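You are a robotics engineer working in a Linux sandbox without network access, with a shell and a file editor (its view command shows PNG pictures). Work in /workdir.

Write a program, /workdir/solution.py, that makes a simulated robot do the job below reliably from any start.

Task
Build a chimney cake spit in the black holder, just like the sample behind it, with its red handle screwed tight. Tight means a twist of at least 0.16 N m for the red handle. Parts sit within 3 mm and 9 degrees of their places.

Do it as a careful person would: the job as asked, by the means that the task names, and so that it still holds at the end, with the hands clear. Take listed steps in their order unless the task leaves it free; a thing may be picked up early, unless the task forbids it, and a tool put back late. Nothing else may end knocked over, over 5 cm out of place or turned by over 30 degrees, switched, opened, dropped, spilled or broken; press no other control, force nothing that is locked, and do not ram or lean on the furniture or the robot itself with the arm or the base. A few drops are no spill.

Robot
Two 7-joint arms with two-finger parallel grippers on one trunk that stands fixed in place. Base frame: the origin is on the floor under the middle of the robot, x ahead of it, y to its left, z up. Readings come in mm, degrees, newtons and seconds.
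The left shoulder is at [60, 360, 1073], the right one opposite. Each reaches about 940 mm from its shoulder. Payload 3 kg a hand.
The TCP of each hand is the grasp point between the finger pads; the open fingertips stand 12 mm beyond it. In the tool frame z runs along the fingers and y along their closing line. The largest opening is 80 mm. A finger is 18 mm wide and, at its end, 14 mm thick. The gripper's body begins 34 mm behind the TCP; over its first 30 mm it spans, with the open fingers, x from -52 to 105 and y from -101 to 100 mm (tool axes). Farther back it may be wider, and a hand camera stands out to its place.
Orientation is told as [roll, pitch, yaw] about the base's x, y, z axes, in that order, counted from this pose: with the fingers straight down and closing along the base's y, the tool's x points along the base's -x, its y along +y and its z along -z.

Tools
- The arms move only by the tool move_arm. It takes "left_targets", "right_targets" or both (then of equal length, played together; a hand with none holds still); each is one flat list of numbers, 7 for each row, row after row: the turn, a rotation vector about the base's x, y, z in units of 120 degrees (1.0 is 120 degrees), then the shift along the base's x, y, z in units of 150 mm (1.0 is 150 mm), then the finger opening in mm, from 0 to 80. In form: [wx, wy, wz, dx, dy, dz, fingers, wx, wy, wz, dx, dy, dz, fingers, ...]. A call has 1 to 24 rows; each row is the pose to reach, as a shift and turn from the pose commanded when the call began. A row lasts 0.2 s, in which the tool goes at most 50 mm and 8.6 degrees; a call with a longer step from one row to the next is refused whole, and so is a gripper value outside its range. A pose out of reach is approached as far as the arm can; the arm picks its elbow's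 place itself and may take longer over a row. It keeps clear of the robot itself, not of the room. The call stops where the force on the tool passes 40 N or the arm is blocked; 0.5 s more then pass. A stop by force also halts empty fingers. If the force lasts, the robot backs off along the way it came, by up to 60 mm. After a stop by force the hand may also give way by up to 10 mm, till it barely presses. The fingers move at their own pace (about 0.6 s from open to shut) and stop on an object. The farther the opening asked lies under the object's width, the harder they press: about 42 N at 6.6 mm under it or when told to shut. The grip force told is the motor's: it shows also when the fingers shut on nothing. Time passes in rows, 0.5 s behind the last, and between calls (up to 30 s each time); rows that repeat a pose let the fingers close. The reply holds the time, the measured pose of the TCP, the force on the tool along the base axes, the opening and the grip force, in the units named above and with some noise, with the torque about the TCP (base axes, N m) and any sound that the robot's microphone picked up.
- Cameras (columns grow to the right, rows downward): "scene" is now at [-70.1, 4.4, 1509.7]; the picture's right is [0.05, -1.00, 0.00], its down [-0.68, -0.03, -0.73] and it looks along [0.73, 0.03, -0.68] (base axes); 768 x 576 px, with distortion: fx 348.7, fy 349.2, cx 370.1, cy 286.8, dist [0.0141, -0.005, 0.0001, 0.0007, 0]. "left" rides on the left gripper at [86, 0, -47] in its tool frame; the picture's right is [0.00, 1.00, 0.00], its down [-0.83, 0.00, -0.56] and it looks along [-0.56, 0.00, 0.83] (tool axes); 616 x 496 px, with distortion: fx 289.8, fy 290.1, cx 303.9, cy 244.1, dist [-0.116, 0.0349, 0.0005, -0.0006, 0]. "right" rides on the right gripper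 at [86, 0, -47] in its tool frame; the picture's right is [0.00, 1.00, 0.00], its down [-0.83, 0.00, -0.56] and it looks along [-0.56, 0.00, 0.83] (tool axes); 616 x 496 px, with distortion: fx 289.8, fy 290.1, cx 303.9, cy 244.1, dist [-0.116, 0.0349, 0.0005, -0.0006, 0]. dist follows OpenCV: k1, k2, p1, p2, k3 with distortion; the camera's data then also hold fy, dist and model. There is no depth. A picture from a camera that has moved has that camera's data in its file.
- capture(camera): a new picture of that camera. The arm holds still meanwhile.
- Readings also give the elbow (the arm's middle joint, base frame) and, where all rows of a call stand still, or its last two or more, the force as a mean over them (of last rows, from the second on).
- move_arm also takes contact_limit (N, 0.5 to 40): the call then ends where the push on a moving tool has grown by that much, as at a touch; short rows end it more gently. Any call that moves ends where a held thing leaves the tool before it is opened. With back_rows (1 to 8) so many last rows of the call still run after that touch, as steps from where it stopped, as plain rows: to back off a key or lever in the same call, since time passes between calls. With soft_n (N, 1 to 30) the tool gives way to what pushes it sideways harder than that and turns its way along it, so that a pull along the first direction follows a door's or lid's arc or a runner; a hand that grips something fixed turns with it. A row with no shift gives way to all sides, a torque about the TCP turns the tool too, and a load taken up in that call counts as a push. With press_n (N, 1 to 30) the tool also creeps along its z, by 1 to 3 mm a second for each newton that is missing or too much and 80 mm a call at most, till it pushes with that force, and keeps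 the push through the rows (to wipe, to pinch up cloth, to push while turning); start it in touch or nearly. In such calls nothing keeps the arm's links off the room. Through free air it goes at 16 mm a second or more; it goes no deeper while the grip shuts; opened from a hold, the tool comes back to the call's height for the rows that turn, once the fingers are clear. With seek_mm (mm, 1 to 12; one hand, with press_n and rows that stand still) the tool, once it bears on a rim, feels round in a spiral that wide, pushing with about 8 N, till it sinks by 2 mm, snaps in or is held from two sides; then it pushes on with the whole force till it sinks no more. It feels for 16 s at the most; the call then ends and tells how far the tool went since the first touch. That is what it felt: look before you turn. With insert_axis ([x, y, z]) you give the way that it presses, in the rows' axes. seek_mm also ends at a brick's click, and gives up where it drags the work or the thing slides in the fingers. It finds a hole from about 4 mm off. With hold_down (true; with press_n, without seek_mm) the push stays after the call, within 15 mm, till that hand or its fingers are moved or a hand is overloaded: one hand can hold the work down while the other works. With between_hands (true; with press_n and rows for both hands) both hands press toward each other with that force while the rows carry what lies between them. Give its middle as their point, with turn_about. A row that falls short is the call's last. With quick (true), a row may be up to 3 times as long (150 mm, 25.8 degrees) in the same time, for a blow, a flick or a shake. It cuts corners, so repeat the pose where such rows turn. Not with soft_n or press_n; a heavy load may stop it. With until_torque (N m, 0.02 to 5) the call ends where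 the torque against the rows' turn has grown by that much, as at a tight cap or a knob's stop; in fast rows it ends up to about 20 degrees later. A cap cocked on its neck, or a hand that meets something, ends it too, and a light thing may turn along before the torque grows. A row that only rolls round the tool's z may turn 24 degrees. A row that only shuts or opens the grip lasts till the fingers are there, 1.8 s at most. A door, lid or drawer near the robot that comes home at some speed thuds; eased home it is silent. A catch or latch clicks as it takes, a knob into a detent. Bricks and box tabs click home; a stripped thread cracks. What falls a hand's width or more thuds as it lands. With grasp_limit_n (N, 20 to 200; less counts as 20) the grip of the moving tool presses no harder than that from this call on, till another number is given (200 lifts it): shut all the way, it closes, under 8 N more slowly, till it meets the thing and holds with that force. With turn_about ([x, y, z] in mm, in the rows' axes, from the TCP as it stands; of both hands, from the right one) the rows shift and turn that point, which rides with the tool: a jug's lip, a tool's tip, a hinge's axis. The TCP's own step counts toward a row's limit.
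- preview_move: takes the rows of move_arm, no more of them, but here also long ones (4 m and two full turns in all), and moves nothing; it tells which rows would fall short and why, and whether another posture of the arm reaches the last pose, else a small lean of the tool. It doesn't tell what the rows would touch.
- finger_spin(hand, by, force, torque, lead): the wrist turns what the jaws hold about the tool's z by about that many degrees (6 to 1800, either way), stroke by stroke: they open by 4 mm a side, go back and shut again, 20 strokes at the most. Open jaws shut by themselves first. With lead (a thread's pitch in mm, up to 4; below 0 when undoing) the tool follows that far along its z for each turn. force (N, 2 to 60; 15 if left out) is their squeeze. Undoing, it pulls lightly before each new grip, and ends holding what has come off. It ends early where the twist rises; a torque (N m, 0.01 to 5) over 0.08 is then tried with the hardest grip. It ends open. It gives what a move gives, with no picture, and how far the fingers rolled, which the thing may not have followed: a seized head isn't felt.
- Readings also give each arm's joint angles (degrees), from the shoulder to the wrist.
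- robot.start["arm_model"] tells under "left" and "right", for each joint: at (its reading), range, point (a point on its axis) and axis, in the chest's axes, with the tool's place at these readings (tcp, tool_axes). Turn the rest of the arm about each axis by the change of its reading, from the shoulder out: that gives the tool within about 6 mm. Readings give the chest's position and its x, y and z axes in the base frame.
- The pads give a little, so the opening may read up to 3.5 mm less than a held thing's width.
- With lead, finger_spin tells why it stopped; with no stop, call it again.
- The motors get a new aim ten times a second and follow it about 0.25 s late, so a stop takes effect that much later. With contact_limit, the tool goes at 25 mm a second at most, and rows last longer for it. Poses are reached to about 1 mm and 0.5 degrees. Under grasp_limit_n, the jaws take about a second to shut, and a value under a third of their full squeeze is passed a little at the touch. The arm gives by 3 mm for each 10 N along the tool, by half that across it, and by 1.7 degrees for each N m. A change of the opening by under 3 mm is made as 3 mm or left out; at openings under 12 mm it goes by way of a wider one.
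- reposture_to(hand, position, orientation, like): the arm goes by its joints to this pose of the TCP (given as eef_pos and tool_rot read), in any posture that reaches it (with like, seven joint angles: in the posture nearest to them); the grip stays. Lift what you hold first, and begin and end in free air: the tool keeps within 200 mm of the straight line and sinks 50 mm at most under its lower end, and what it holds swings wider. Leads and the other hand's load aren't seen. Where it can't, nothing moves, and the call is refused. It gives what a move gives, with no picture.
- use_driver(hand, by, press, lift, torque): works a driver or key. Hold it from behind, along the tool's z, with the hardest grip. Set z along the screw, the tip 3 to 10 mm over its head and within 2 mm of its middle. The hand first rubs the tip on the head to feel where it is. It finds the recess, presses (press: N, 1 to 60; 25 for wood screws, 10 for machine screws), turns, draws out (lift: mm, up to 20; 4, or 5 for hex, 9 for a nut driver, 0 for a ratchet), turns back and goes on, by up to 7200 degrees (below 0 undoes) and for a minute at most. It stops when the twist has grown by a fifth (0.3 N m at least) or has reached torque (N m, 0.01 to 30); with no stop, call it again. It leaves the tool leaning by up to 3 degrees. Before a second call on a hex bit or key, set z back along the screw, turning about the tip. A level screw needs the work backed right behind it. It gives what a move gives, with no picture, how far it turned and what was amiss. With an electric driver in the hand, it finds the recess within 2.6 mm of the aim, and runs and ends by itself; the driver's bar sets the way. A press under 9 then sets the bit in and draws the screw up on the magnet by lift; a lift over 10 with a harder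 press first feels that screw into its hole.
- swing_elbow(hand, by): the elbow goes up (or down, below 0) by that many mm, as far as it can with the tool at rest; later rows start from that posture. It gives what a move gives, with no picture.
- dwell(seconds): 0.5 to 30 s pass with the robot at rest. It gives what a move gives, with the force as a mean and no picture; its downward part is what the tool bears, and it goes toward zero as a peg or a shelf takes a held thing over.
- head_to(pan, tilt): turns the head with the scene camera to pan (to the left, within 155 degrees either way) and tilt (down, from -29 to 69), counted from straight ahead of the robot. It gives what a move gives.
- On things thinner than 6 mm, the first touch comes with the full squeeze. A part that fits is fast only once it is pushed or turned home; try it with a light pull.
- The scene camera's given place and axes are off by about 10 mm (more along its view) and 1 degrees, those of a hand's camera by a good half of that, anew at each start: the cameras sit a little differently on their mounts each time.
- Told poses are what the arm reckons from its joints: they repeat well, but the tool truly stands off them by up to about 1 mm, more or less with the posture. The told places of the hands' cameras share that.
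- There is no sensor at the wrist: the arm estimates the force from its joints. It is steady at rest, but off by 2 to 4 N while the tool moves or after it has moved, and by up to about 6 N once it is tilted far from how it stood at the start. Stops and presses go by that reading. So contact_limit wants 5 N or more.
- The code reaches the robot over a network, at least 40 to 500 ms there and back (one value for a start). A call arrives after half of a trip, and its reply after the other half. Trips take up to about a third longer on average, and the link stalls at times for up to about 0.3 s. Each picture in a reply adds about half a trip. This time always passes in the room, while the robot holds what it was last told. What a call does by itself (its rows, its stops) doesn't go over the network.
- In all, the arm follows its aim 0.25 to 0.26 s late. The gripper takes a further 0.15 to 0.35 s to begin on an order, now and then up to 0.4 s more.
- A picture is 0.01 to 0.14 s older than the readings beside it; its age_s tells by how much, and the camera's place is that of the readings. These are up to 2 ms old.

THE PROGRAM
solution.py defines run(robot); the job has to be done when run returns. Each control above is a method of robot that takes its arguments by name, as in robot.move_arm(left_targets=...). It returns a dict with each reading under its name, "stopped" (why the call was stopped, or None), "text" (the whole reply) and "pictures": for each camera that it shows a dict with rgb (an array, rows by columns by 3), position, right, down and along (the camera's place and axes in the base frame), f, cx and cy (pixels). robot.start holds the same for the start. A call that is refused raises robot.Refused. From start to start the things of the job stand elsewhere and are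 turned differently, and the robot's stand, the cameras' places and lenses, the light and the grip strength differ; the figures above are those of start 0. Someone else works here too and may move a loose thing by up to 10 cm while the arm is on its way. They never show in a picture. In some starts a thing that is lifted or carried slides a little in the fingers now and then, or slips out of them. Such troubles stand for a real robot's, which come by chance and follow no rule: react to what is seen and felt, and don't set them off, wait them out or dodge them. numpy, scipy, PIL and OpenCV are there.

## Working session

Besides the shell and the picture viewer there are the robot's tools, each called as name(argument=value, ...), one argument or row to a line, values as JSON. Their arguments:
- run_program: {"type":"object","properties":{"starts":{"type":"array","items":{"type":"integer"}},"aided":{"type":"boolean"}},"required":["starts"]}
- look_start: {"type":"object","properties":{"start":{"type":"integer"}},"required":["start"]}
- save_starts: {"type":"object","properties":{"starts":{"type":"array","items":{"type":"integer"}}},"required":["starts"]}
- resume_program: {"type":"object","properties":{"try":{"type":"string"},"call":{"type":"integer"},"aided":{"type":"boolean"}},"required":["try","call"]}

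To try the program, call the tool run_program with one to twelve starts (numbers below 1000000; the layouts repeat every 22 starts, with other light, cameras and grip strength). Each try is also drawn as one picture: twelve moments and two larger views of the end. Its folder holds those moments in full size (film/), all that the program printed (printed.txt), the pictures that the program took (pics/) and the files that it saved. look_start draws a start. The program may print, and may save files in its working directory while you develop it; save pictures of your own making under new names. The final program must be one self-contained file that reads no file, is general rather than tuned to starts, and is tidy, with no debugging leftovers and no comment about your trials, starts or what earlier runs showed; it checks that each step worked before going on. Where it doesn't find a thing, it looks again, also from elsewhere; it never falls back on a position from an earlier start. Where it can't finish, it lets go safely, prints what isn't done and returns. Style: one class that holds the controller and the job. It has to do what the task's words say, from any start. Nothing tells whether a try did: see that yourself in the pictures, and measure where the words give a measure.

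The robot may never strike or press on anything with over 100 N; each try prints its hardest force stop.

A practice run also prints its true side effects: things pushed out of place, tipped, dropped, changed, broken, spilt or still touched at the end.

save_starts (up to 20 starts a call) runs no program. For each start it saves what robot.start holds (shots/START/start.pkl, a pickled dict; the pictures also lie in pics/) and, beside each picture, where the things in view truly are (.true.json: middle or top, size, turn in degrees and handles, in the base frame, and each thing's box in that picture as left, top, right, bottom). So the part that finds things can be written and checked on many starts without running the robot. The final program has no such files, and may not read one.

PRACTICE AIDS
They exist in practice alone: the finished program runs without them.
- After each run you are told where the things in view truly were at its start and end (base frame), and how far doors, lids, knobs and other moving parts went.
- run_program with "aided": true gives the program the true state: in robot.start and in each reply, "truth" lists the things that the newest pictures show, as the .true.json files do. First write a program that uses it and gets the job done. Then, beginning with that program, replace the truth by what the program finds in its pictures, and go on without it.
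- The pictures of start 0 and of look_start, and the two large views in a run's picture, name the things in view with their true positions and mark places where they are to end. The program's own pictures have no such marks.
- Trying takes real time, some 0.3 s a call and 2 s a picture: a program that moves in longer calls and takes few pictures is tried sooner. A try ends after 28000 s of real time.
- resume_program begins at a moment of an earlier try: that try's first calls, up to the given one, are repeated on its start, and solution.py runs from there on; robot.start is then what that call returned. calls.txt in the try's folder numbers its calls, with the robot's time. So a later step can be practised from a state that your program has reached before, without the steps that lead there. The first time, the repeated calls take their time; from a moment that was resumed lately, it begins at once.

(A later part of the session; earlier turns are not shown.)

```bash
cd /workdir && wc -l src/*.py dev/hook.py && cat mk.sh && cat src/c_job.py
```

```text
  264 src/a_geo.py
  278 src/b_vis.py
  920 src/c_job.py
  120 dev/hook.py
 1582 total
#!/bin/sh
cd /workdir; cat src/a_geo.py src/b_vis.py src/c_job.py > solution.py
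[ "$1" = final ] || cat dev/hook.py >> solution.py
python3 -c "import solution"

# ------------------------------------------------------------------------------------------ robot

SIDES = {"left": 1, "right": -1}
TABLE_GUESS = 740  # a usual table height; the true one is measured at the holder
NEAREST = 565  # parts are not put nearer to the robot than this, for the table's edge
REACH = 718  # from the shoulder to the wrist
WRIST = Record(radius=51, height=190)
SURVEYS = ((610, 160, 0), (660, 330, -25), (560, 60, 30), (690, 120, 0), (690, 510, 0))  # x, y outward and yaw
MEETING = (600, 0, 250)  # where one hand passes a part to the other: x, y and height over the table
GUIDE_LEAN = 57  # leaning this far, the hand passes down beside the spindle

# How each part is held for the spit: its width between the pads, the heights of the TCP over its
# underside and the leans (the best first), and the height at which it is taken when it lies on its side.
GRIPS = {
    SPINDLE.name: Record(width=10, heights=(110, 130), leans=(56,), lying=105),
    COG.name: Record(width=25, heights=(25.5,), leans=(20, 10, 30, 35)),
    DISC.name: Record(width=25, heights=(18.3,), leans=(20, 10, 28, 32)),
    ROLLER.name: Record(width=50, heights=(44, 54), leans=(30, 20, 40, 48), lying=40),
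    HANDLE.name: Record(width=30, heights=(49,), leans=(25, 15, 35, 45), lying=42),
}


def opening_for(width):
    return min(width + 19.0, 80.0)


def hand_boxes(opening):
    """The hand as boxes in the tool frame: their middles and half sizes."""
    inner = opening / 2
    boxes = [((-19, 19), (-101, 101), (-50, -34)), ((-32, 32), (-101, 101), (-110, -50)),
             ((-52, 100), (-30, 30), (-85, -48)), ((100, 111), (-30, 30), (-85, -64)),
             ((-46, 46), (-46, 46), (-160, -110)), ((-60, 60), (-60, 60), (-260, -160))]
    for side in (-1, 1):
        boxes += [((-9, 9), (side * inner, side * (inner + 14)), (-10, 12)),
                  ((-12, 12), (side * inner, side * (inner + 35)), (-34, -10))]
    boxes = np.array(boxes, float)
    return boxes.mean(2), np.ptp(boxes, axis=2) / 2


def between_pads(in_tool):
    """A part's pose in the tool frame, with its axis brought midway between the fingers."""
    axis = in_tool[:3, 2]
    result = pose(turn=np.degrees(np.cross(axis, unit(axis * (1, 0, 1))))) @ in_tool
    result[1, 3] = 0
    return result


def shoulder(hand):
    return np.array([60.0, 360.0 * SIDES[hand], 1073.0])


def outward(hand, place):
    """The direction from the shoulder to a pose."""
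    return bearing(place[:3, 3] - shoulder(hand))


def twist_of(hand, tool):
    """How far the tool's yaw departs from the direction in which the arm reaches out."""
    return wrapped(yaw_of(tool) - outward(hand, tool))


def spare_reach(hand, tool):
    x, y, z = within(tool, shoulder(hand))
    return REACH - np.hypot(np.hypot(x, y) - 88, z + 207)


def hand_room(tool, opening, points):
    """The least distance of the points from the hand."""
    middles, halves = hand_boxes(opening)
    local = within(tool, points)
    local = local[(abs(local - (25, 0, -124)) < (135, 150, 185)).all(1)]
    beyond = abs(local[:, None] - middles) - halves
    return (np.linalg.norm(np.maximum(beyond, 0), axis=2) + np.minimum(beyond.max(2), 0)).min(initial=50)


def wrist_room(hand, tool, points):
    """The same for the wrist: a drum beside the tool's axis, on about the side of the shoulder."""
    rooms = []
    for angle in (twist_of(hand, tool), bearing(within(tool, shoulder(hand)))):
        drum = tool @ pose(turn=angle * UP) @ pose((88, 60 * SIDES[hand], -207), (90 * SIDES[hand], 0, 0))
        rooms.append(room_around(WRIST, drum, points))
    return min(rooms)


class SpitBuilder:
    """The controller and the job. A step that goes wrong raises RuntimeError and is tried again."""

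    def __init__(self, robot):
        self.robot = robot
        self.reading = robot.start
        self.aim = {hand: self.tool(hand) for hand in SIDES}
        self.opening = {hand: 80.0 for hand in SIDES}
        self.mount = {hand: np.zeros(6) for hand in SIDES}
        self.table_tint = {}
        self.table = TABLE_GUESS
        self.holder = {}  # as each hand measures it
        self.things = []  # what is known to stand on the table
        self.built = []  # what is in its place on the holder: (shape, height along the spindle)
        self.unchecked = []  # the same for what may be on the holder
        self.upset = False  # whether parts may have fallen over
        self.tight = False
        self.hand = None  # the hand at work; the other one is parked
        self.held = None

    # --- moving

    def tool(self, hand=None):
        hand = hand or self.hand
        turn = Rotation.from_euler("xyz", self.reading[hand + "_tool_rot"], degrees=True).as_rotvec(degrees=True)
        return pose(self.reading[hand + "_eef_pos"], turn) @ pose(turn=(0, 180, 0))

    def gap(self):
        return self.reading[self.hand + "_finger_gap"]

    def elbow_is_out(self):
        return abs(self.reading[self.hand + "_joint angles"][2]) > 15

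    def wrist_is_flipped(self):
        return abs(self.reading[self.hand + "_joint angles"][4]) > 110

    def way(self, poses, step, turn_step):
        """The poses, a step apart, that lead from the first of these through the others."""
        return [place for ends in zip(poses, poses[1:]) for place in steps(*ends, step, turn_step, -65 * SIDES[self.hand])]

    def play(self, way, **options):
        """Sends the poses as rows. Returns why the robot stopped, or None."""
        hand = self.hand
        for first in range(0, len(way), 21):
            rows = []
            for place in way[first:first + 21]:
                shift, turn = difference(self.aim[hand], place)
                rows += [*turn / 120, *shift / 150, self.opening[hand]]
            self.reading = self.robot.move_arm(**{hand + "_targets": [float(value) for value in rows]}, **options)
            self.aim[hand] = place
            if self.reading["stopped"]:
                self.aim[hand] = self.tool()
                return self.reading["stopped"]
        return None

    def move(self, *goals, step=40, turn_step=8, settle=0, **options):
        """Goes through free air by these poses."""
        way = self.way([self.aim[self.hand], *goals], step, turn_step)
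        stopped = self.play(way + way[-1:] * settle, **options)
        if stopped:
            raise RuntimeError(stopped)
        if np.linalg.norm(difference(self.tool(), way[-1])[0]) > 8:
            self.aim[self.hand] = self.tool()
            raise RuntimeError("the arm fell short")

    def move_exactly(self, goal):
        for _ in range(3):
            self.move(goal, settle=3)
            if np.linalg.norm(difference(self.tool(), goal)[0][:2]) < 0.45:
                break
            self.aim[self.hand] = self.tool()

    def feel(self, goal, step=5, limit=8):
        """Goes straight toward a pose until something is touched. Returns the way that was left."""
        start = self.aim[self.hand]
        stopped = self.play(self.way([start, goal], step, 2), contact_limit=limit)
        if not stopped:
            return 0.0
        if "changed" not in stopped:
            raise RuntimeError(stopped)
        direction = unit(difference(start, goal)[0])
        left = difference(self.tool(), goal)[0] @ direction
        self.aim[self.hand] = shifted(goal, -left * direction)
        return left

    def set_fingers(self, opening, force=200):
        self.opening[self.hand] = opening
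        self.play([self.aim[self.hand]], grasp_limit_n=force)

    def use(self, hand):
        """Parks the other hand, and goes on with this one."""
        if self.hand not in (None, hand):
            self.park()
        self.hand = hand

    def park(self):
        self.travel(tool_pose((440, 470 * SIDES[self.hand], self.table + 330), 0, 0))

    def reposture(self, goal):
        """Goes to a pose in free air by the joints, so that the arm ends with its elbow up and its wrist straight."""
        inward = -SIDES[self.hand] * outward(self.hand, goal)
        angles = Rotation.from_matrix((goal @ pose(turn=(0, 180, 0)))[:3, :3]).as_euler("xyz", degrees=True)
        self.reading = self.robot.reposture_to(hand=self.hand, position=goal[:3, 3].tolist(),
                                               orientation=angles.tolist(), like=[inward, 0, 0, 125, 0, 60, inward])
        self.aim[self.hand] = self.tool()

    # --- keeping clear

    def on_spit(self, height, hand=None):
        """The pose at this height along the spindle, as it stands in the holder."""
        return self.holder[hand or self.hand] @ pose((HOLDER.height - STUB + height) * UP)

    def obstacles(self, without=None, spit=True):
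        """Points on all that the hand must not hit."""
        clouds = [carried(thing.place, thing.form.cloud) for thing in self.things if thing is not without]
        if spit:
            clouds += [carried(self.on_spit(seat), form.cloud) for form, seat in self.built + self.unchecked]
        return np.vstack([np.zeros((1, 3))] + clouds)

    def clearance(self, hand, tool, opening, cloud, held=None):
        """The least distance of the points from the hand, its wrist and what it holds."""
        least = min(hand_room(tool, opening, cloud), wrist_room(hand, tool, cloud))
        if held:
            place = tool @ held.in_tool
            lowest = carried(place, held.form.cloud)[:, 2].min()
            least = min(least, room_around(held.form, place, cloud), lowest - self.table)
        return least

    def headroom(self, tool):
        """How far the hand's body and camera stand over the table."""
        middles, halves = (boxes[:6] for boxes in hand_boxes(0))
        return (carried(tool, middles)[:, 2] - halves @ abs(tool[2, :3])).min() - self.table

    def route(self, goal):
        """The corners of the shortest of some simple routes to a pose that keeps clear of everything."""
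        hand, start, cloud = self.hand, self.aim[self.hand], self.obstacles()
        opening = self.gap() if self.held else max(self.opening[hand], self.gap())

        def margin(tool):
            return min(self.clearance(hand, tool, opening, cloud, self.held), self.headroom(tool), 15 + 5 * spare_reach(hand, tool))

        def length(route):
            return np.linalg.norm(np.diff([place[:3, 3] for place in [start] + route], axis=0), axis=1).sum()

        routes = [[goal]]
        for level, back in itertools.product((0, 150, 220, 290, 360), (0, 70, 150)):
            first, second = (shifted(end, max(self.table + level - end[2, 3], 0) * UP - back * heading(outward(hand, end)))
                             for end in (start, goal))
            routes += [[first, goal], [second, goal], [first, second, goal]]
        best, best_lack = None, np.inf
        for route in sorted(routes, key=length):
            way = self.way([start] + route, 20, 8)
            ramp = 3 * np.arange(len(way))
            wanted = np.minimum(28, np.minimum(margin(start) + ramp, margin(goal) + ramp[::-1]) - 1)
            lack = 0
            for place, least in zip(way, wanted):
                lack = max(lack, least - margin(place))
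                if lack >= best_lack:
                    break
            if lack < best_lack:
                best, best_lack = route, lack
            if lack <= 0:
                break
        if best_lack > 20:
            raise RuntimeError("there is no clear way")
        return best

    def travel(self, goal, settle=0):
        self.move(*self.route(goal), step=25 if self.held else 45, settle=settle)

    # --- looking

    def look(self):
        hand = self.hand
        view = make_view(self.robot.capture(camera=hand)["pictures"][hand], self.mount[hand],
                         None if self.held else self.gap())
        if hand not in self.table_tint:
            pixels = project(view, self.table_spots(10))[None]
            self.table_tint[hand] = np.median(tints(sample(view.image, pixels)[sample(view.free, pixels) > 0.99]), 0)
        view.table_tint = self.table_tint[hand]
        return view

    def table_spots(self, spacing):
        side = max(480, abs(self.aim[self.hand][1, 3]) + 150)
        return lattice(np.arange(520, 1100, spacing), np.arange(-side, side, spacing), [self.table])

    def viewpoint(self, target, away, yaw, lean):
        """The tool's pose from which the camera looks straight at a point; farther off where that isn't clear."""
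        tool, cloud = tool_pose(target, yaw, lean), self.obstacles()
        for extra in range(0, 200, 20):
            place = tool @ pose(-carried(CAMERA_IN_TOOL, (0, 0, away + extra)))
            if self.clearance(self.hand, place, 80, cloud) > 30 and spare_reach(self.hand, place) > 6:
                break
        return place

    def known(self, form):
        return [thing for thing in self.things if thing.form is form]

    def forget(self, thing):
        self.things = [other for other in self.things if other is not thing]

    def loose_count(self, form):
        return max(sum(part is form for part in STACK), 1) - sum(part is form for part, _ in self.built)

    def resting_spots(self, view):
        """The points of the table, and of the block's top, that the camera sees steeply enough."""
        eye, spots = camera_pose(view)[:3, 3], self.table_spots(3)
        spots = spots[np.linalg.norm(spots - eye, axis=1) < 2.2 * (eye[2] - self.table)]
        tops = [spots[(abs(within(block.place, spots)) < 40).all(1)] + BLOCK.height * UP
                for block in self.known(BLOCK) if self.upset]
        return np.vstack([spots] + tops)

    def spindle_poses(self, view):
        stands = [fit([view], SPINDLE, block.place @ pose((BLOCK.height - STUB) * UP), (1, 1, 0, 0, 0, 0), reaches=(3, 2))
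                  for block in self.known(BLOCK) if block.view is view]
        stands = [place for place in stands if likeness(view, SPINDLE, place) > 0.25]
        if not self.upset:
            return stands
        place = stray_spindle(view, self.resting_spots(view), stands)
        return stands if place is None else [place]

    def sightings(self, view, form):
        """The loose things of this shape that the picture shows."""
        spots, outline, count = self.resting_spots(view), SMOOTH_COG if form is COG else form, self.loose_count(form)
        if count == 0:
            return []
        if form is SPINDLE:
            places = self.spindle_poses(view)
        else:
            places = search(view, outline, upright_poses(form), spots)
            if form.name in GRIPS and self.upset:
                places += search(view, outline, fallen_poses(form), spots)
        things = []
        for place in sorted(places, key=partial(evidence, view, outline), reverse=True):
< truncated lines 330-619 >
... False
        hover, near = self.approach(thing, thing.place @ plan.grip)
        self.move(near, step=25, settle=1)
        if not self.grasp(thing, plan):
            self.move(hover, step=25, settle=2)
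            self.close_look(thing)
            return False
        self.forget(thing)
        self.move(shifted(self.aim[self.hand], 55 * UP), step=10, settle=1)
        return True

    def hand_over(self):
        """Passes a part that was taken up on its head to the other hand, which takes it by its hub."""
        giver, given, form, side = self.hand, self.held, self.held.form, SIDES[self.hand]
        taker, spec = next(hand for hand in SIDES if hand != giver), GRIPS[form.name]
        yaw = bearing(-given.in_tool[0, :3]) + 90 * side  # the two pairs of fingers cross
        place = pose(MEETING + self.table * UP, (90 * side, 0, 0)) @ pose(turn=(45 * side - yaw) * UP)
        spit = self.on_spit(0, taker)
        plan = Record(grip=tool_pose(spec.heights[0] * UP, yaw, spec.leans[0]), width=spec.width, aside=None,
                      turn=90 * round((outward(taker, spit) - yaw_of(spit) - yaw) / 90))
        self.travel(place @ np.linalg.inv(given.in_tool))
        self.hand, self.held, self.opening[taker] = taker, None, opening_for(spec.width)
        try:
            self.travel(place @ pose(70 * UP) @ plan.grip, settle=3)
            shifts = lattice(*[np.arange(-15, 16, 1.5)] * 3)
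            place = best_fit(self.look(), form, [place], shifts, (2, 2, 2, 2, 2, 2))
            self.move(place @ pose(25 * UP) @ plan.grip, step=15, settle=1)
            self.grasp(Record(form=form, place=place), plan)
        finally:
            taken = self.held
            if taken:
                taken.home = turned_over(form, given.home)
                self.hand, self.held = giver, None
                self.set_fingers(80)
            self.move(self.aim[self.hand] @ pose(-80 * UP), step=20)
            self.use(taker if taken else giver)
            self.held = taken or given
        if not taken:
            raise RuntimeError(f"the other hand did not get the {form.name}")

    def pick(self, form, seat):
        """Gets such a part from the table into the hand, held as the spit needs it."""
        for _ in range(5):
            plan = self.look_around(lambda: self.plan(self.known(form), seat) or self.plan_rescue(self.known(form)), form)
            if not self.take(plan):
                continue
            if plan.aside is not None:
                self.set_down(plan.aside)
                continue
            if stance(plan.thing.place) < 0:
                self.hand_over()
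            return
        raise RuntimeError(f"the {form.name} could not be taken up")

    def release(self):
        """Lets go and backs off."""
        self.set_fingers(opening_for(self.held.width))
        self.held = None
        tool = self.aim[self.hand]
        back = 50 * np.clip(lean_of(tool) / 20, 0, 1) * heading(yaw_of(tool))
        lean = lean_of(tool) if self.wrist_is_flipped() else min(lean_of(tool), 38)
        self.move(tool_pose(tool[:3, 3] + 45 * UP - back, yaw_of(tool), lean), step=15)

    def set_down(self, place):
        """Puts the held part down at that pose."""
        tool = place @ np.linalg.inv(self.held.in_tool)
        self.travel(shifted(tool, 50 * UP), settle=2)
        self.feel(tool, step=3)
        self.things.append(Record(form=self.held.form, view=None, place=place))
        self.set_fingers(opening_for(self.held.width))
        self.held = None
        self.move(shifted(tool, 55 * UP), step=15)

    def holding_at(self, height, offset=(0, 0, 0)):
        """The tool's pose that puts the held part at this height over its target."""
        return shifted(self.held.target @ pose(height * UP), offset) @ np.linalg.inv(self.held.in_tool)

    def carry(self, height):
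        """Takes the held part to that height over its target.

        The spindle can slide far down without leaving the fingers, so it is watched on the way.
        """
        for _ in range(12 if self.held.form is SPINDLE else 0):
            self.sense_grip()
            way = self.way([self.aim[self.hand], *self.route(self.holding_at(height))], 45, 24)
            if len(way) < 2:
                break
            self.move(way[0], step=25, settle=2)
        self.travel(self.holding_at(height), settle=3)

    def engage(self, rim, pitch):
        """Brings the held part over its counterpart and feels for the way in, on a grid of that pitch.

        rim is the part's height when the two just touch. Returns the offset at which it went in.
        """
        self.carry(rim + 35)
        ahead, unsure = heading(yaw_of(self.aim[self.hand])), True
        grid = sorted(lattice(range(-4, 5), range(-3, 4)), key=lambda cell: np.hypot(cell[0], 1.4 * cell[1]))
        for count, cell in enumerate(grid[:33], 1):
            offset = pitch * (cell[0] * ahead + cell[1] * np.cross(UP, ahead))
            if unsure:
                self.sense_grip()
                self.move(self.holding_at(rim + 20, offset), step=15)
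                if self.feel(self.holding_at(rim + 3, offset), step=3, limit=7) > 1:
                    self.move(self.holding_at(rim + 35, offset), step=15, settle=3)
                    continue
            self.move_exactly(self.holding_at(rim + 3, offset))
            left = self.feel(self.holding_at(rim - 6, offset), step=1, limit=6)
            if left < 2:
                self.held.engaged = True
                return offset
            unsure = count % 7 == 0 or left > 8
            self.move(self.holding_at(rim + (30 if unsure else 3), offset), step=15, settle=3 * unsure)
        raise RuntimeError(f"the {self.held.form.name} did not go on")

    def pass_taper(self, seat, offset):
        """Lowers the engaged part onto the square, turning it to and fro where its hole catches."""
        held, target = self.held, self.held.target
        height = max(SPINDLE.height - 22 - np.linalg.inv(held.in_tool)[2, 3], seat)
        for twist in (0, 10, -10, 20, -20, 30, -30, 40, -40):
            held.target = target @ pose(turn=twist * UP)
            goal = self.holding_at(height, offset)
            if twist:
                self.move(shifted(self.aim[self.hand], 5 * UP))
                self.move(shifted(goal, (self.aim[self.hand][2, 3] - goal[2, 3]) * UP), turn_step=4)
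            if height + self.feel(goal, step=3) < TAPER - 4:
                return
        raise RuntimeError(f"the {held.form.name} does not pass the taper")

    def guide_down(self, seat):
        """Leads the threaded part down to its seat, or as far as there is room for the hand."""
        form, tool = self.held.form, self.aim[self.hand]
        part = tool @ self.held.in_tool
        way = part[2, 3] - self.on_spit(seat)[2, 3]
        if way < 3:
            return
        # The spindle keeps the part level while the lightly shut pads swivel on it.
        top = max(tool[2, 3] - part[2, 3] - form.height, -5)
        pivot = pose(within(tool, tool[:3, 3] - (top + 13) / 2 * UP))
        self.move(tool @ pivot @ pose(turn=(0, lean_of(tool) - GUIDE_LEAN, 0)) @ np.linalg.inv(pivot),
                  turn_step=3, grasp_limit_n=20)
        low, cloud = self.aim[self.hand], self.obstacles(spit=False)
        for _ in range(int(way)):
            lower = shifted(low, -UP)
            if self.headroom(lower) < 3 or self.clearance(self.hand, lower, opening_for(self.held.width), cloud) < 6:
                break
            low = lower
        for limit in (8, 14, 20):
            if self.feel(low, limit=limit) < 12:
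                break

    def put_on(self, seat):
        """Takes the held part to its place and lets go of it."""
        if self.held.form is SPINDLE:
            self.feel(self.holding_at(seat - 1, self.engage(STUB, 0.9)), step=3)
        elif self.held.form is HANDLE:
            self.feel(self.holding_at(seat + 4, self.engage(SPINDLE.height, 3.0)), step=1, limit=6)
        elif seat > TAPER - 15:
            self.feel(self.holding_at(seat, self.engage(SPINDLE.height, 2.0)), step=3)
        else:
            self.pass_taper(seat, self.engage(SPINDLE.height, 2.0))
            self.guide_down(seat)
        self.release()

    def unstick(self, form, seat, height):
        """Grips a part that has caught on the taper at that height, and leads it on to its seat."""
        spec, place = GRIPS[form.name], self.on_spit(height)
        grip = tool_pose(spec.heights[0] * UP, outward(self.hand, place) - yaw_of(place), spec.leans[0])
        self.opening[self.hand] = opening_for(spec.width)
        self.travel(shifted(place @ grip, 50 * UP))
        if self.grasp(Record(form=form, place=place), Record(grip=grip, width=spec.width, turn=0, aside=None)):
            self.held.engaged = True
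            self.pass_taper(seat, np.zeros(3))
            self.guide_down(seat)
            self.release()

    def let_go_safely(self):
        """Frees the hand without dropping anything."""
        if not self.is_holding():
            self.held = None
            self.set_fingers(max(self.opening[self.hand], 55))
            self.robot.dwell(seconds=3)  # what has fallen comes to rest
        elif self.held.engaged:
            self.release()
        else:
            self.move(shifted(self.aim[self.hand], 15 * UP), step=10)
            if self.held.form is SPINDLE and stance(self.held.home) > 0:
                self.held.target = self.held.home
                self.put_on(0)
            else:
                self.set_down(self.held.home)

    def roll(self, angle, turn_step=20, sink=0.0, **options):
        """Turns the hand about its fingers' direction. Returns why it stopped, or None."""
        start, count = self.aim[self.hand], int(abs(angle) / turn_step) + 1
        way = [start @ pose(share * sink * UP, share * angle * UP) for share in np.arange(1, count + 1) / count]
        return self.play(way, **options)

    def stroke(self, over, begin, angle, force, **options):
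        """Grips the handle with the hand rolled to begin, and turns it. Returns whether the twist stopped that."""
        self.set_fingers(opening_for(GRIPS[HANDLE.name].width))
        self.roll(wrapped(yaw_of(self.aim[self.hand]) - yaw_of(over)) + begin)
        self.move(over @ pose(turn=begin * UP), settle=1)
        self.set_fingers(0, force)
        if abs(self.gap() - GRIPS[HANDLE.name].width) > 5:
            raise RuntimeError("the handle is not between the fingers")
        stopped = self.roll(angle, **options)
        if stopped and "torque" not in stopped:
            raise RuntimeError(stopped)
        return bool(stopped)

    # --- the job

    def persist(self, step, failure, attempts=3):
        """Calls step(attempt) until it tells that it is done, and frees the hand after each setback."""
        troubled = False
        for attempt in range(attempts):
            try:
                if troubled:
                    self.let_go_safely()
                troubled = False
                if step(attempt):
                    return
            except (RuntimeError, self.robot.Refused) as setback:
                print(f"Setback: {setback}")
                troubled, self.upset = True, bool(self.holder)
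        raise RuntimeError(failure)

    def find_holder(self, attempt):
        for hand in SIDES:
            self.survey(hand, SURVEYS[attempt])
        return self.look_around(lambda: self.known(HOLDER), HOLDER)

    def is_seated(self, form, seat):
        """Looks whether a part is in its place. One that has caught on the way there is helped on."""
        for _ in range(3):
            lift = self.lift_over(form, seat)
            if not has_bore(form) or (lift is not None and lift < 4):
                return lift is not None
            lift = self.lift_over(form, TAPER)
            if lift is None:
                return False
            self.unstick(form, seat, TAPER + lift)
        raise RuntimeError(f"the {form.name} is stuck on the spindle")

    def install(self, form, seat, attempt):
        """Returns True if the part is seen in its place; else makes an attempt to get it there."""
        if attempt:
            self.survey(self.hand)
        if self.unchecked:
            seated = self.is_seated(form, seat)
            self.unchecked = []
            if seated:
                self.built.append((form, seat))
                self.things = [thing for thing in self.things if self.loose_count(thing.form)]
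                return True
            self.upset = True
        self.pick(form, seat)
        try:
            self.put_on(seat)
        finally:
            self.unchecked = [(form, seat)]
        return False

    def screw(self, attempt):
        """Turns the handle home from above, stroke by stroke. Returns whether it is tight and down on the stack."""
        seat = SEATS[-1]
        point, yaw = self.on_spit(seat + 53)[:3, 3], outward(self.hand, self.on_spit(0))
        over, leaning = tool_pose(point, yaw, 1.5), tool_pose(point, yaw, 25)
        self.opening[self.hand] = opening = opening_for(GRIPS[HANDLE.name].width)
        self.travel(leaning @ pose(-65 * UP))
        self.move(leaning, over, step=20)
        tight = False
        try:
            for count in range(14):
                low = shifted(over, -min(0.5 * count + 2 * attempt, 4) * UP)
                tight = (self.stroke(low, -90, 170, 25, sink=0.5, until_torque=0.25)
                         and self.stroke(low, -20, 40, 36, turn_step=2, until_torque=0.4))
                if tight:
                    self.roll(-6, turn_step=2)  # takes the spindle back to the middle of its play in the holder
                    break
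        finally:
            self.set_fingers(opening)
            self.move(over, leaning, leaning @ pose(-65 * UP), step=20)
        lift = self.lift_over(HANDLE, seat)
        return tight and lift is not None and lift < 2.5

    def build(self):
        self.use("right")
        self.persist(self.find_holder, "the black holder was not found")
        for hand in ("right", "left"):
            self.use(hand)
            self.persist(self.calibrate, "the black holder could not be measured")
        for form, seat in [(SPINDLE, 0), *zip(STACK, SEATS)]:
            self.persist(partial(self.install, form, seat), f"the {form.name} could not be put in its place", 9)
        self.persist(self.screw, "the red handle could not be screwed home")
        self.tight = True
        self.park()

    def run(self):
        try:
            self.build()
        except Exception as failure:
            missing = [form.name for form in (SPINDLE, *STACK)][len(self.built):] + ["tightening"] * (not self.tight)
            print(f"Stopped: {failure}. Not done: {', '.join(missing) or 'parking the hand'}.")
            with suppress(RuntimeError, self.robot.Refused):
                self.let_go_safely()
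                self.park()


def run(robot):
    SpitBuilder(robot).run()
```

```bash
cd /workdir && sed -n 315,625p src/c_job.py
```

```text
            places = search(view, outline, upright_poses(form), spots)
            if form.name in GRIPS and self.upset:
                places += search(view, outline, fallen_poses(form), spots)
        things = []
        for place in sorted(places, key=partial(evidence, view, outline), reverse=True):
            if not things or (len(things) < count and covered(view, view.unclaimed, carried(place, form.core)) > 0.6):
                things.append(Record(form=form, view=view, place=place))
                if form is SAMPLE or form.name in GRIPS:
                    claim(view, form, place)
        return things

    @staticmethod
    def is_gone(view, thing):
        """Whether the picture shows that a loose part has left its place."""
        form, place = thing.form, thing.place
        return (form.name in GRIPS and in_sight(view, form, place) > 0.95 and likeness(view, form, place) < 0.15
                and (form.colour == "steel" or colour_share(view, form, place) < 0.3))

    def take_stock(self, view):
        """Brings the list of things on the table up to date with what this picture shows."""
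        fixed = ([HOLDER] if self.holder else []) + ([SAMPLE] if self.built and self.known(SAMPLE) else [])
        for form, seat in self.built + self.unchecked:
            claim(view, form, self.on_spit(seat))
        for form in (HOLDER, SAMPLE, BLOCK, SPINDLE, HANDLE, ROLLER, COG, DISC):
            if not any(form is other for other in fixed):
                found = self.sightings(view, form)
                kept = [thing for thing in self.known(form) if not self.is_gone(view, thing)
                        and all(distance(form, thing.place, new.place) > 45 for new in found)]
                self.things = [thing for thing in self.things if thing.form is not form]
                self.things += (found + kept)[:self.loose_count(form)]
            if form is SAMPLE and self.known(form):
                claim(view, form, self.known(form)[0].place)

    def survey(self, hand, spot=SURVEYS[0]):
        """Looks over the table from above."""
        x, y, yaw = spot
        self.use(hand)
        self.opening[hand] = 80.0
        if self.wrist_is_flipped():
            clear = (500, 250 * SIDES[hand], self.table + 340)
            self.travel(tool_pose(clear, yaw_of(self.aim[hand]), GUIDE_LEAN))
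            self.reposture(tool_pose(clear, 0, 0))
        self.travel(tool_pose((x, y * SIDES[hand], self.table + 320), yaw * SIDES[hand], 8), settle=2)
        self.take_stock(self.look())
        if self.elbow_is_out():
            self.reposture(self.tool())

    def inspect(self, thing):
        """Looks at a thing from nearer by."""
        self.use("left" if thing.place[1, 3] > 0 else "right")
        self.opening[self.hand] = 80.0
        target = middle(thing.form, thing.place)
        self.travel(self.viewpoint(target, 180 + thing.form.height / 2, outward(self.hand, thing.place), 10), settle=2)
        self.take_stock(self.look())

    def look_around(self, wanted, form):
        """Looks for such things from one place after the other until wanted() gives something, and returns that."""
        result, hands = wanted(), sorted(SIDES, key=lambda hand: hand != self.hand)
        looks = [partial(self.survey, hand, spot) for spots in (SURVEYS[:2], SURVEYS[2:]) for hand in hands for spot in spots]
        inspected = []
        while not result:
            new = [thing for thing in self.known(form) if all(distance(form, thing.place, place) > 30 for place in inspected)]
            if new and len(inspected) < 4:
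                inspected.append(new[0].place)
                self.inspect(new[0])
            elif looks:
                looks.pop(0)()
            else:
                raise RuntimeError(f"no {form.name} is to be seen within reach")
            result = wanted()
        return result

    def calibrate(self, attempt):
        """Measures the holder, and the place of the hand's camera, from several sides."""
        hand, holder, views = self.hand, self.known(HOLDER)[0], []
        self.mount[hand][:] = 0
        for away, yaw, lean in ((260, 0, 0), (160, 50, 0), (120, -20, 25), (130, 10, 45), (160, -70, 0)):
            target = holder.place[:3, 3] + (30 + 0.5 * lean) * UP
            self.travel(self.viewpoint(target, away + 15 * attempt, (yaw - 12 * attempt) * SIDES[hand], lean), settle=3)
            views.append(self.look())
        place = fit(views, HOLDER, holder.place, (10, 10, 10, 0, 0, 5), reaches=(20, 3, 2, 2), mount=self.mount[hand],
                    matches=[loose_match(view, HOLDER, holder.place) for view in views])
        if min(likeness(view, HOLDER, place) for view in views) < 0.25:
            raise RuntimeError("the pictures of the holder do not agree")
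        self.holder[hand] = holder.place = place
        self.table = np.mean([place[2, 3] for place in self.holder.values()])
        self.survey(hand)
        return True

    def close_look(self, thing):
        """A thing that the hand stands over, measured exactly; None if it is no longer as it was."""
        view, form = self.look(), thing.form
        self.forget(thing)
        self.take_stock(view)
        for now in self.known(form):
            if now.view is view and distance(form, now.place, thing.place) < 15:
                place = exact_pose(view, form, now.place)
                alike = [place @ pose(turn=yaw * UP) for yaw in range(0, 360, form.symmetry or 1)]
                now.place = min(alike, key=lambda trial: np.linalg.norm(trial - thing.place))
                if np.linalg.norm(difference(thing.place, now.place)[1]) < 12:
                    return now
        return None

    def sense_grip(self):
        """Looks whether the part has slid or tipped in the fingers; if so, notes how, and lifts it back up."""
        held, form, tool, view = self.held, self.held.form, self.tool(), self.look()
        if not self.is_holding():
            raise RuntimeError(f"the {form.name} has left the fingers")
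        expected = tool @ held.in_tool
        slides = lattice(range(-10, 11), range(-100 if form is SPINDLE else -36, 13))
        slides = slides @ [np.cross(tool[:3, 1], expected[:3, 2]), expected[:3, 2]]
        tipped = [tool @ pose(turn=(0, tip, 0)) @ held.in_tool for tip in np.arange(-24, 25, 1.5)]
        trials = [fit([view], form, expected, (0.3, 0.3, 0.3, 0.3, 0, 0.3), tool, (4, 3, 2)),
                  best_fit(view, form, [expected], slides, (2, 0.3, 2, 0.3, 0, 0.3), tool),
                  best_fit(view, form, tipped, slides, (2, 0.3, 2, 0.3, 3, 0.3), tool)]
        scores = np.array([likeness(view, form, trial) for trial in trials])
        DEBUG.append(list(scores))
        if np.argmax(scores - (0, 0.08, 0.16)) or distance(form, trials[0], expected) > 2.5:
            held.in_tool = between_pads(np.linalg.inv(tool) @ trials[np.argmax(scores - (0, 0, 0.02))])
            sunk = max(expected[2, 3] - (tool @ held.in_tool)[2, 3], 0)
            self.move(shifted(self.aim[self.hand], sunk * UP), step=10)

    def lift_over(self, form, height):
        """Looks for a part at this height on the spit. Returns how far over it the part is, or None."""
        expected, outline = self.on_spit(height), SMOOTH_COG if form is COG else form
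        target = expected[:3, 3] + min(form.height / 2, 60) * UP
        self.opening[self.hand] = 80.0
        for aside in (0, 35, -35):
            self.travel(self.viewpoint(target, 190, outward(self.hand, expected) + aside, 25), settle=2)
            view = self.look()
            place = best_fit(view, outline, [expected], np.outer(np.arange(-4, 9, 0.5), UP), (0.7, 0.7, 3, 0, 0, 0))
            DEBUG.append((likeness(view, outline, place), colour_share(view, form, place)))
            if likeness(view, outline, place) > 0.35 and (form.colour == "steel" or colour_share(view, form, place) > 0.6):
                return place[2, 3] - expected[2, 3]
        return None

    # --- planning

    def strain(self, hand, tools, width, cloud):
        """The cost of these poses: it grows as they come near things or near the ends of the arm's ranges."""
        reach = min(spare_reach(hand, tool) for tool in tools)
        twist = wrapped(SIDES[hand] * twist_of(hand, tools[0]) + 45) - 45
        if reach < 0 or not -190 < twist < 100:
            return np.inf
        room = min(self.clearance(hand, tool, opening_for(width), cloud) for tool in tools)
        if room < 4:
            return np.inf
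        return 120 / room + 40 / (reach + 4) + (twist / 70) ** 2

    @staticmethod
    def approach(thing, grasp):
        """The poses that lead to a grasp: where the part is looked at, and where the last straight way begins."""
        if stance(thing.place) == 0:
            return shifted(grasp, 100 * UP), shifted(grasp, 50 * UP)
        if thing.form is SPINDLE:
            ahead = heading(yaw_of(grasp))
            return tool_pose(grasp[:3, 3] - 80 * ahead + 30 * UP, yaw_of(grasp), 28), shifted(grasp, -40 * ahead)
        return shifted(grasp, 60 * UP - 60 * grasp[:3, 2]), shifted(grasp, 50 * UP)

    def grips(self, thing):
        """The ways to hold a thing for the spit, the best first: lists of the tool's poses in its frame."""
        spec = GRIPS[thing.form.name]
        if stance(thing.place) < 0:
            return []
        if stance(thing.place) > 0:
            yaws = np.arange(0, 360, 90 if thing.form is SPINDLE else 10)
            return [[tool_pose(height * UP, yaw, lean) for yaw in yaws]
                    for height, lean in itertools.product(spec.heights, spec.leans)]
        point = within(thing.place, self.grasp_point(thing, spec.lying))
        return [[tool_pose(point, bearing(-thing.place[2, :3]), lean)] for lean in (56, 48)]

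    def grasp_point(self, thing, height):
        """That point of a fallen part's axis, raised so far that the fingertips stay off the table."""
        return np.maximum(carried(thing.place, height * UP), (-np.inf, -np.inf, self.table + 18))

    def rescue_grips(self, thing):
        """Further ways to hold a part: the tool's pose in its frame, the width, and how far off its middle."""
        form, place, spec = thing.form, thing.place, GRIPS[thing.form.name]
        if stance(place) > 0:
            point, holds = carried(place, spec.heights[-1] * UP), lattice(range(0, 360, 10), [spec.width], (0, 9))
        elif stance(place) < 0:
            point, holds = self.grasp_point(thing, 0), lattice(range(0, 360, 18), [2 * form.radius], (0, 9))
        else:
            point = self.grasp_point(thing, form.height / 2)
            holds = [*lattice((0, 180), [spec.width], np.linspace(-0.48, 0.48, 13) * form.height),
                     *lattice((90, 270), [form.height], np.linspace(0, 0.9, 3) * form.radius)]
        for (yaw, width, off), lean in itertools.product(holds, (0, 15, 25, 32, 35, 48, -15, -28, -42)):
            ahead = yaw_of(place) + yaw
            grip = np.linalg.inv(place) @ tool_pose(point - off * heading(ahead), ahead, lean)
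            if width < 78 and (lean >= 0 or stance(place) == 0) and hand_room(grip, 80, form.cloud) > 1.5:
                yield grip, width, abs(off)

    def pick_cost(self, hand, thing, grip, width, cloud):
        grasp = thing.place @ grip
        if self.headroom(grasp) < 5:
            return np.inf
        return self.strain(hand, [grasp, *self.approach(thing, grasp)], width, cloud)

    def place_cost(self, hand, thing, seat, turn, grip, cloud):
        """The cost of holding a part so over the spit, and at the end of its way down."""
        form, width, turned = thing.form, GRIPS[thing.form.name].width, pose(turn=turn * UP) @ grip
        over = self.on_spit((STUB if form is SPINDLE else SPINDLE.height) + 35, hand) @ turned
        low = self.on_spit(seat, hand) @ turned
        twist = twist_of(hand, over)
        if abs(twist) > 70:
            return np.inf
        cost = (twist / 35) ** 2
        if form is SPINDLE and np.sign(twist) * twist_of(hand, thing.place @ grip) < -5:
            cost += 8  # swung across the arm's plane at so much lean, the wrist flips over
        if form is SPINDLE or seat > TAPER - 15:
            return cost + self.strain(hand, [over, low], width, cloud)
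        guided = tool_pose(low[:3, 3], yaw_of(low), GUIDE_LEAN)
        return cost + min(self.strain(hand, [over, shifted(guided, short * UP)], width, cloud) + short / 2.5
                          for short in (0, 20, 40, 70))

    def plan(self, things, seat):
        """Chooses the thing, the hand, the grip and the part's turn on the spit. None if nothing will do."""
        best = None
        for thing, hand in itertools.product(things, SIDES):
            form, width = thing.form, GRIPS[thing.form.name].width
            around, beside = self.obstacles(thing), self.obstacles(thing, spit=False)
            for rank, grips in enumerate(self.grips(thing)):
                for grip in grips:
                    cost = self.pick_cost(hand, thing, grip, width, around) + 0.5 * rank + 0.5 * (hand != self.hand)
                    for turn in range(0, 360, form.symmetry or 20):
                        if cost < (best.cost - 2.5 if best else np.inf):
                            total = cost + self.place_cost(hand, thing, seat, turn, grip, beside)
                            if total < (best.cost if best else np.inf):
                                best = Record(cost=total, thing=thing, hand=hand, grip=grip, width=width, turn=turn,
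                                              aside=None)
        return best

    def plan_rescue(self, things):
        """Plans to take up a part that has fallen over, or is far off, just as it can be had. None if nothing will do.

        It is to be put down again where the hand can take it properly; one on its head goes to the other hand.
        """
        plans = []
        for thing in (thing for thing in things if thing.form is not SPINDLE or stance(thing.place) == 0):
            cloud = self.obstacles(thing)
            for hand, (grip, width, off) in itertools.product(SIDES, self.rescue_grips(thing)):
                cost = self.pick_cost(hand, thing, grip, width, cloud) + width / 10 + 10 * off / thing.form.height
                plans.append(Record(cost=cost, thing=thing, hand=hand, grip=grip, width=width, turn=0, off=off, aside=None))
        for plan in sorted((plan for plan in plans if plan.cost < np.inf), key=lambda plan: plan.cost):
            if stance(plan.thing.place) < 0 and plan.off == 0:
                return plan
            plan.aside = self.place_aside(plan)
            if plan.aside is not None:
                return plan
        return None

    def place_aside(self, plan):
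        """The best free pose on the table for a part that is held as planned, or None."""
        form, place, cloud = plan.thing.form, plan.thing.place, self.obstacles(plan.thing)
        centre, best, best_cost = middle(form, place), None, np.inf
        rest = shifted(place, -np.r_[centre[:2], carried(place, form.edges[:, 0])[:, 2].min()])
        for x, y, turn in lattice(range(620, 830, 50), np.arange(120, 400, 65) * SIDES[plan.hand], range(0, 360, 30)):
            aside = Record(form=form, place=pose((x, y, self.table), turn * UP) @ rest)
            if carried(aside.place, form.cloud)[:, 0].min() < NEAREST or room_around(form, aside.place, cloud) < 25:
                continue
            cost = self.pick_cost(plan.hand, aside, plan.grip, plan.width, cloud) + np.hypot(*centre[:2] - (x, y)) / 200
            if stance(place) == 0:
                cost += self.pick_cost(plan.hand, aside, self.grips(aside)[0][0], GRIPS[form.name].width, cloud)
            if cost < best_cost:
                best, best_cost = aside.place, cost
        return best

    # --- handling

    def is_holding(self):
        return self.held is not None and abs(self.gap() - self.held.width) < 5

    def grasp(self, thing, plan):
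        """Goes the last way to a thing and shuts the fingers. Returns whether they hold it; if not, they back off."""
        near = self.aim[self.hand]
        if self.feel(thing.place @ plan.grip) < 2:
            self.set_fingers(0)
            in_tool = np.linalg.inv(self.tool()) @ thing.place
            self.held = Record(form=thing.form, in_tool=between_pads(in_tool) if plan.aside is None else in_tool,
                               width=plan.width, home=thing.place, engaged=False,
                               target=self.on_spit(0) @ pose(turn=plan.turn * UP))
        if not self.is_holding():
            self.held = None
            self.set_fingers(opening_for(plan.width))
            self.move(near, step=25)
        return self.held is not None

    def take(self, plan):
        """Takes the planned thing up. Returns False if it has been moved meanwhile."""
        self.use(plan.hand)
        self.opening[self.hand] = opening = opening_for(plan.width)
        self.travel(self.approach(plan.thing, plan.thing.place @ plan.grip)[0], settle=3)
        thing = self.close_look(plan.thing)
        if thing is None or hand_room(thing.place @ plan.grip, opening, self.obstacles(thing)) < 2:
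            return False
        hover, near = self.approach(thing, thing.place @ plan.grip)
        self.move(near, step=25, settle=1)
        if not self.grasp(thing, plan):
            self.move(hover, step=25, settle=2)
            self.close_look(thing)
            return False
        self.forget(thing)
        self.move(shifted(self.aim[self.hand], 55 * UP), step=10, settle=1)
        return True

    def hand_over(self):
        """Passes a part that was taken up on its head to the other hand, which takes it by its hub."""
        giver, given, form, side = self.hand, self.held, self.held.form, SIDES[self.hand]
        taker, spec = next(hand for hand in SIDES if hand != giver), GRIPS[form.name]
        yaw = bearing(-given.in_tool[0, :3]) + 90 * side  # the two pairs of fingers cross
        place = pose(MEETING + self.table * UP, (90 * side, 0, 0)) @ pose(turn=(45 * side - yaw) * UP)
```

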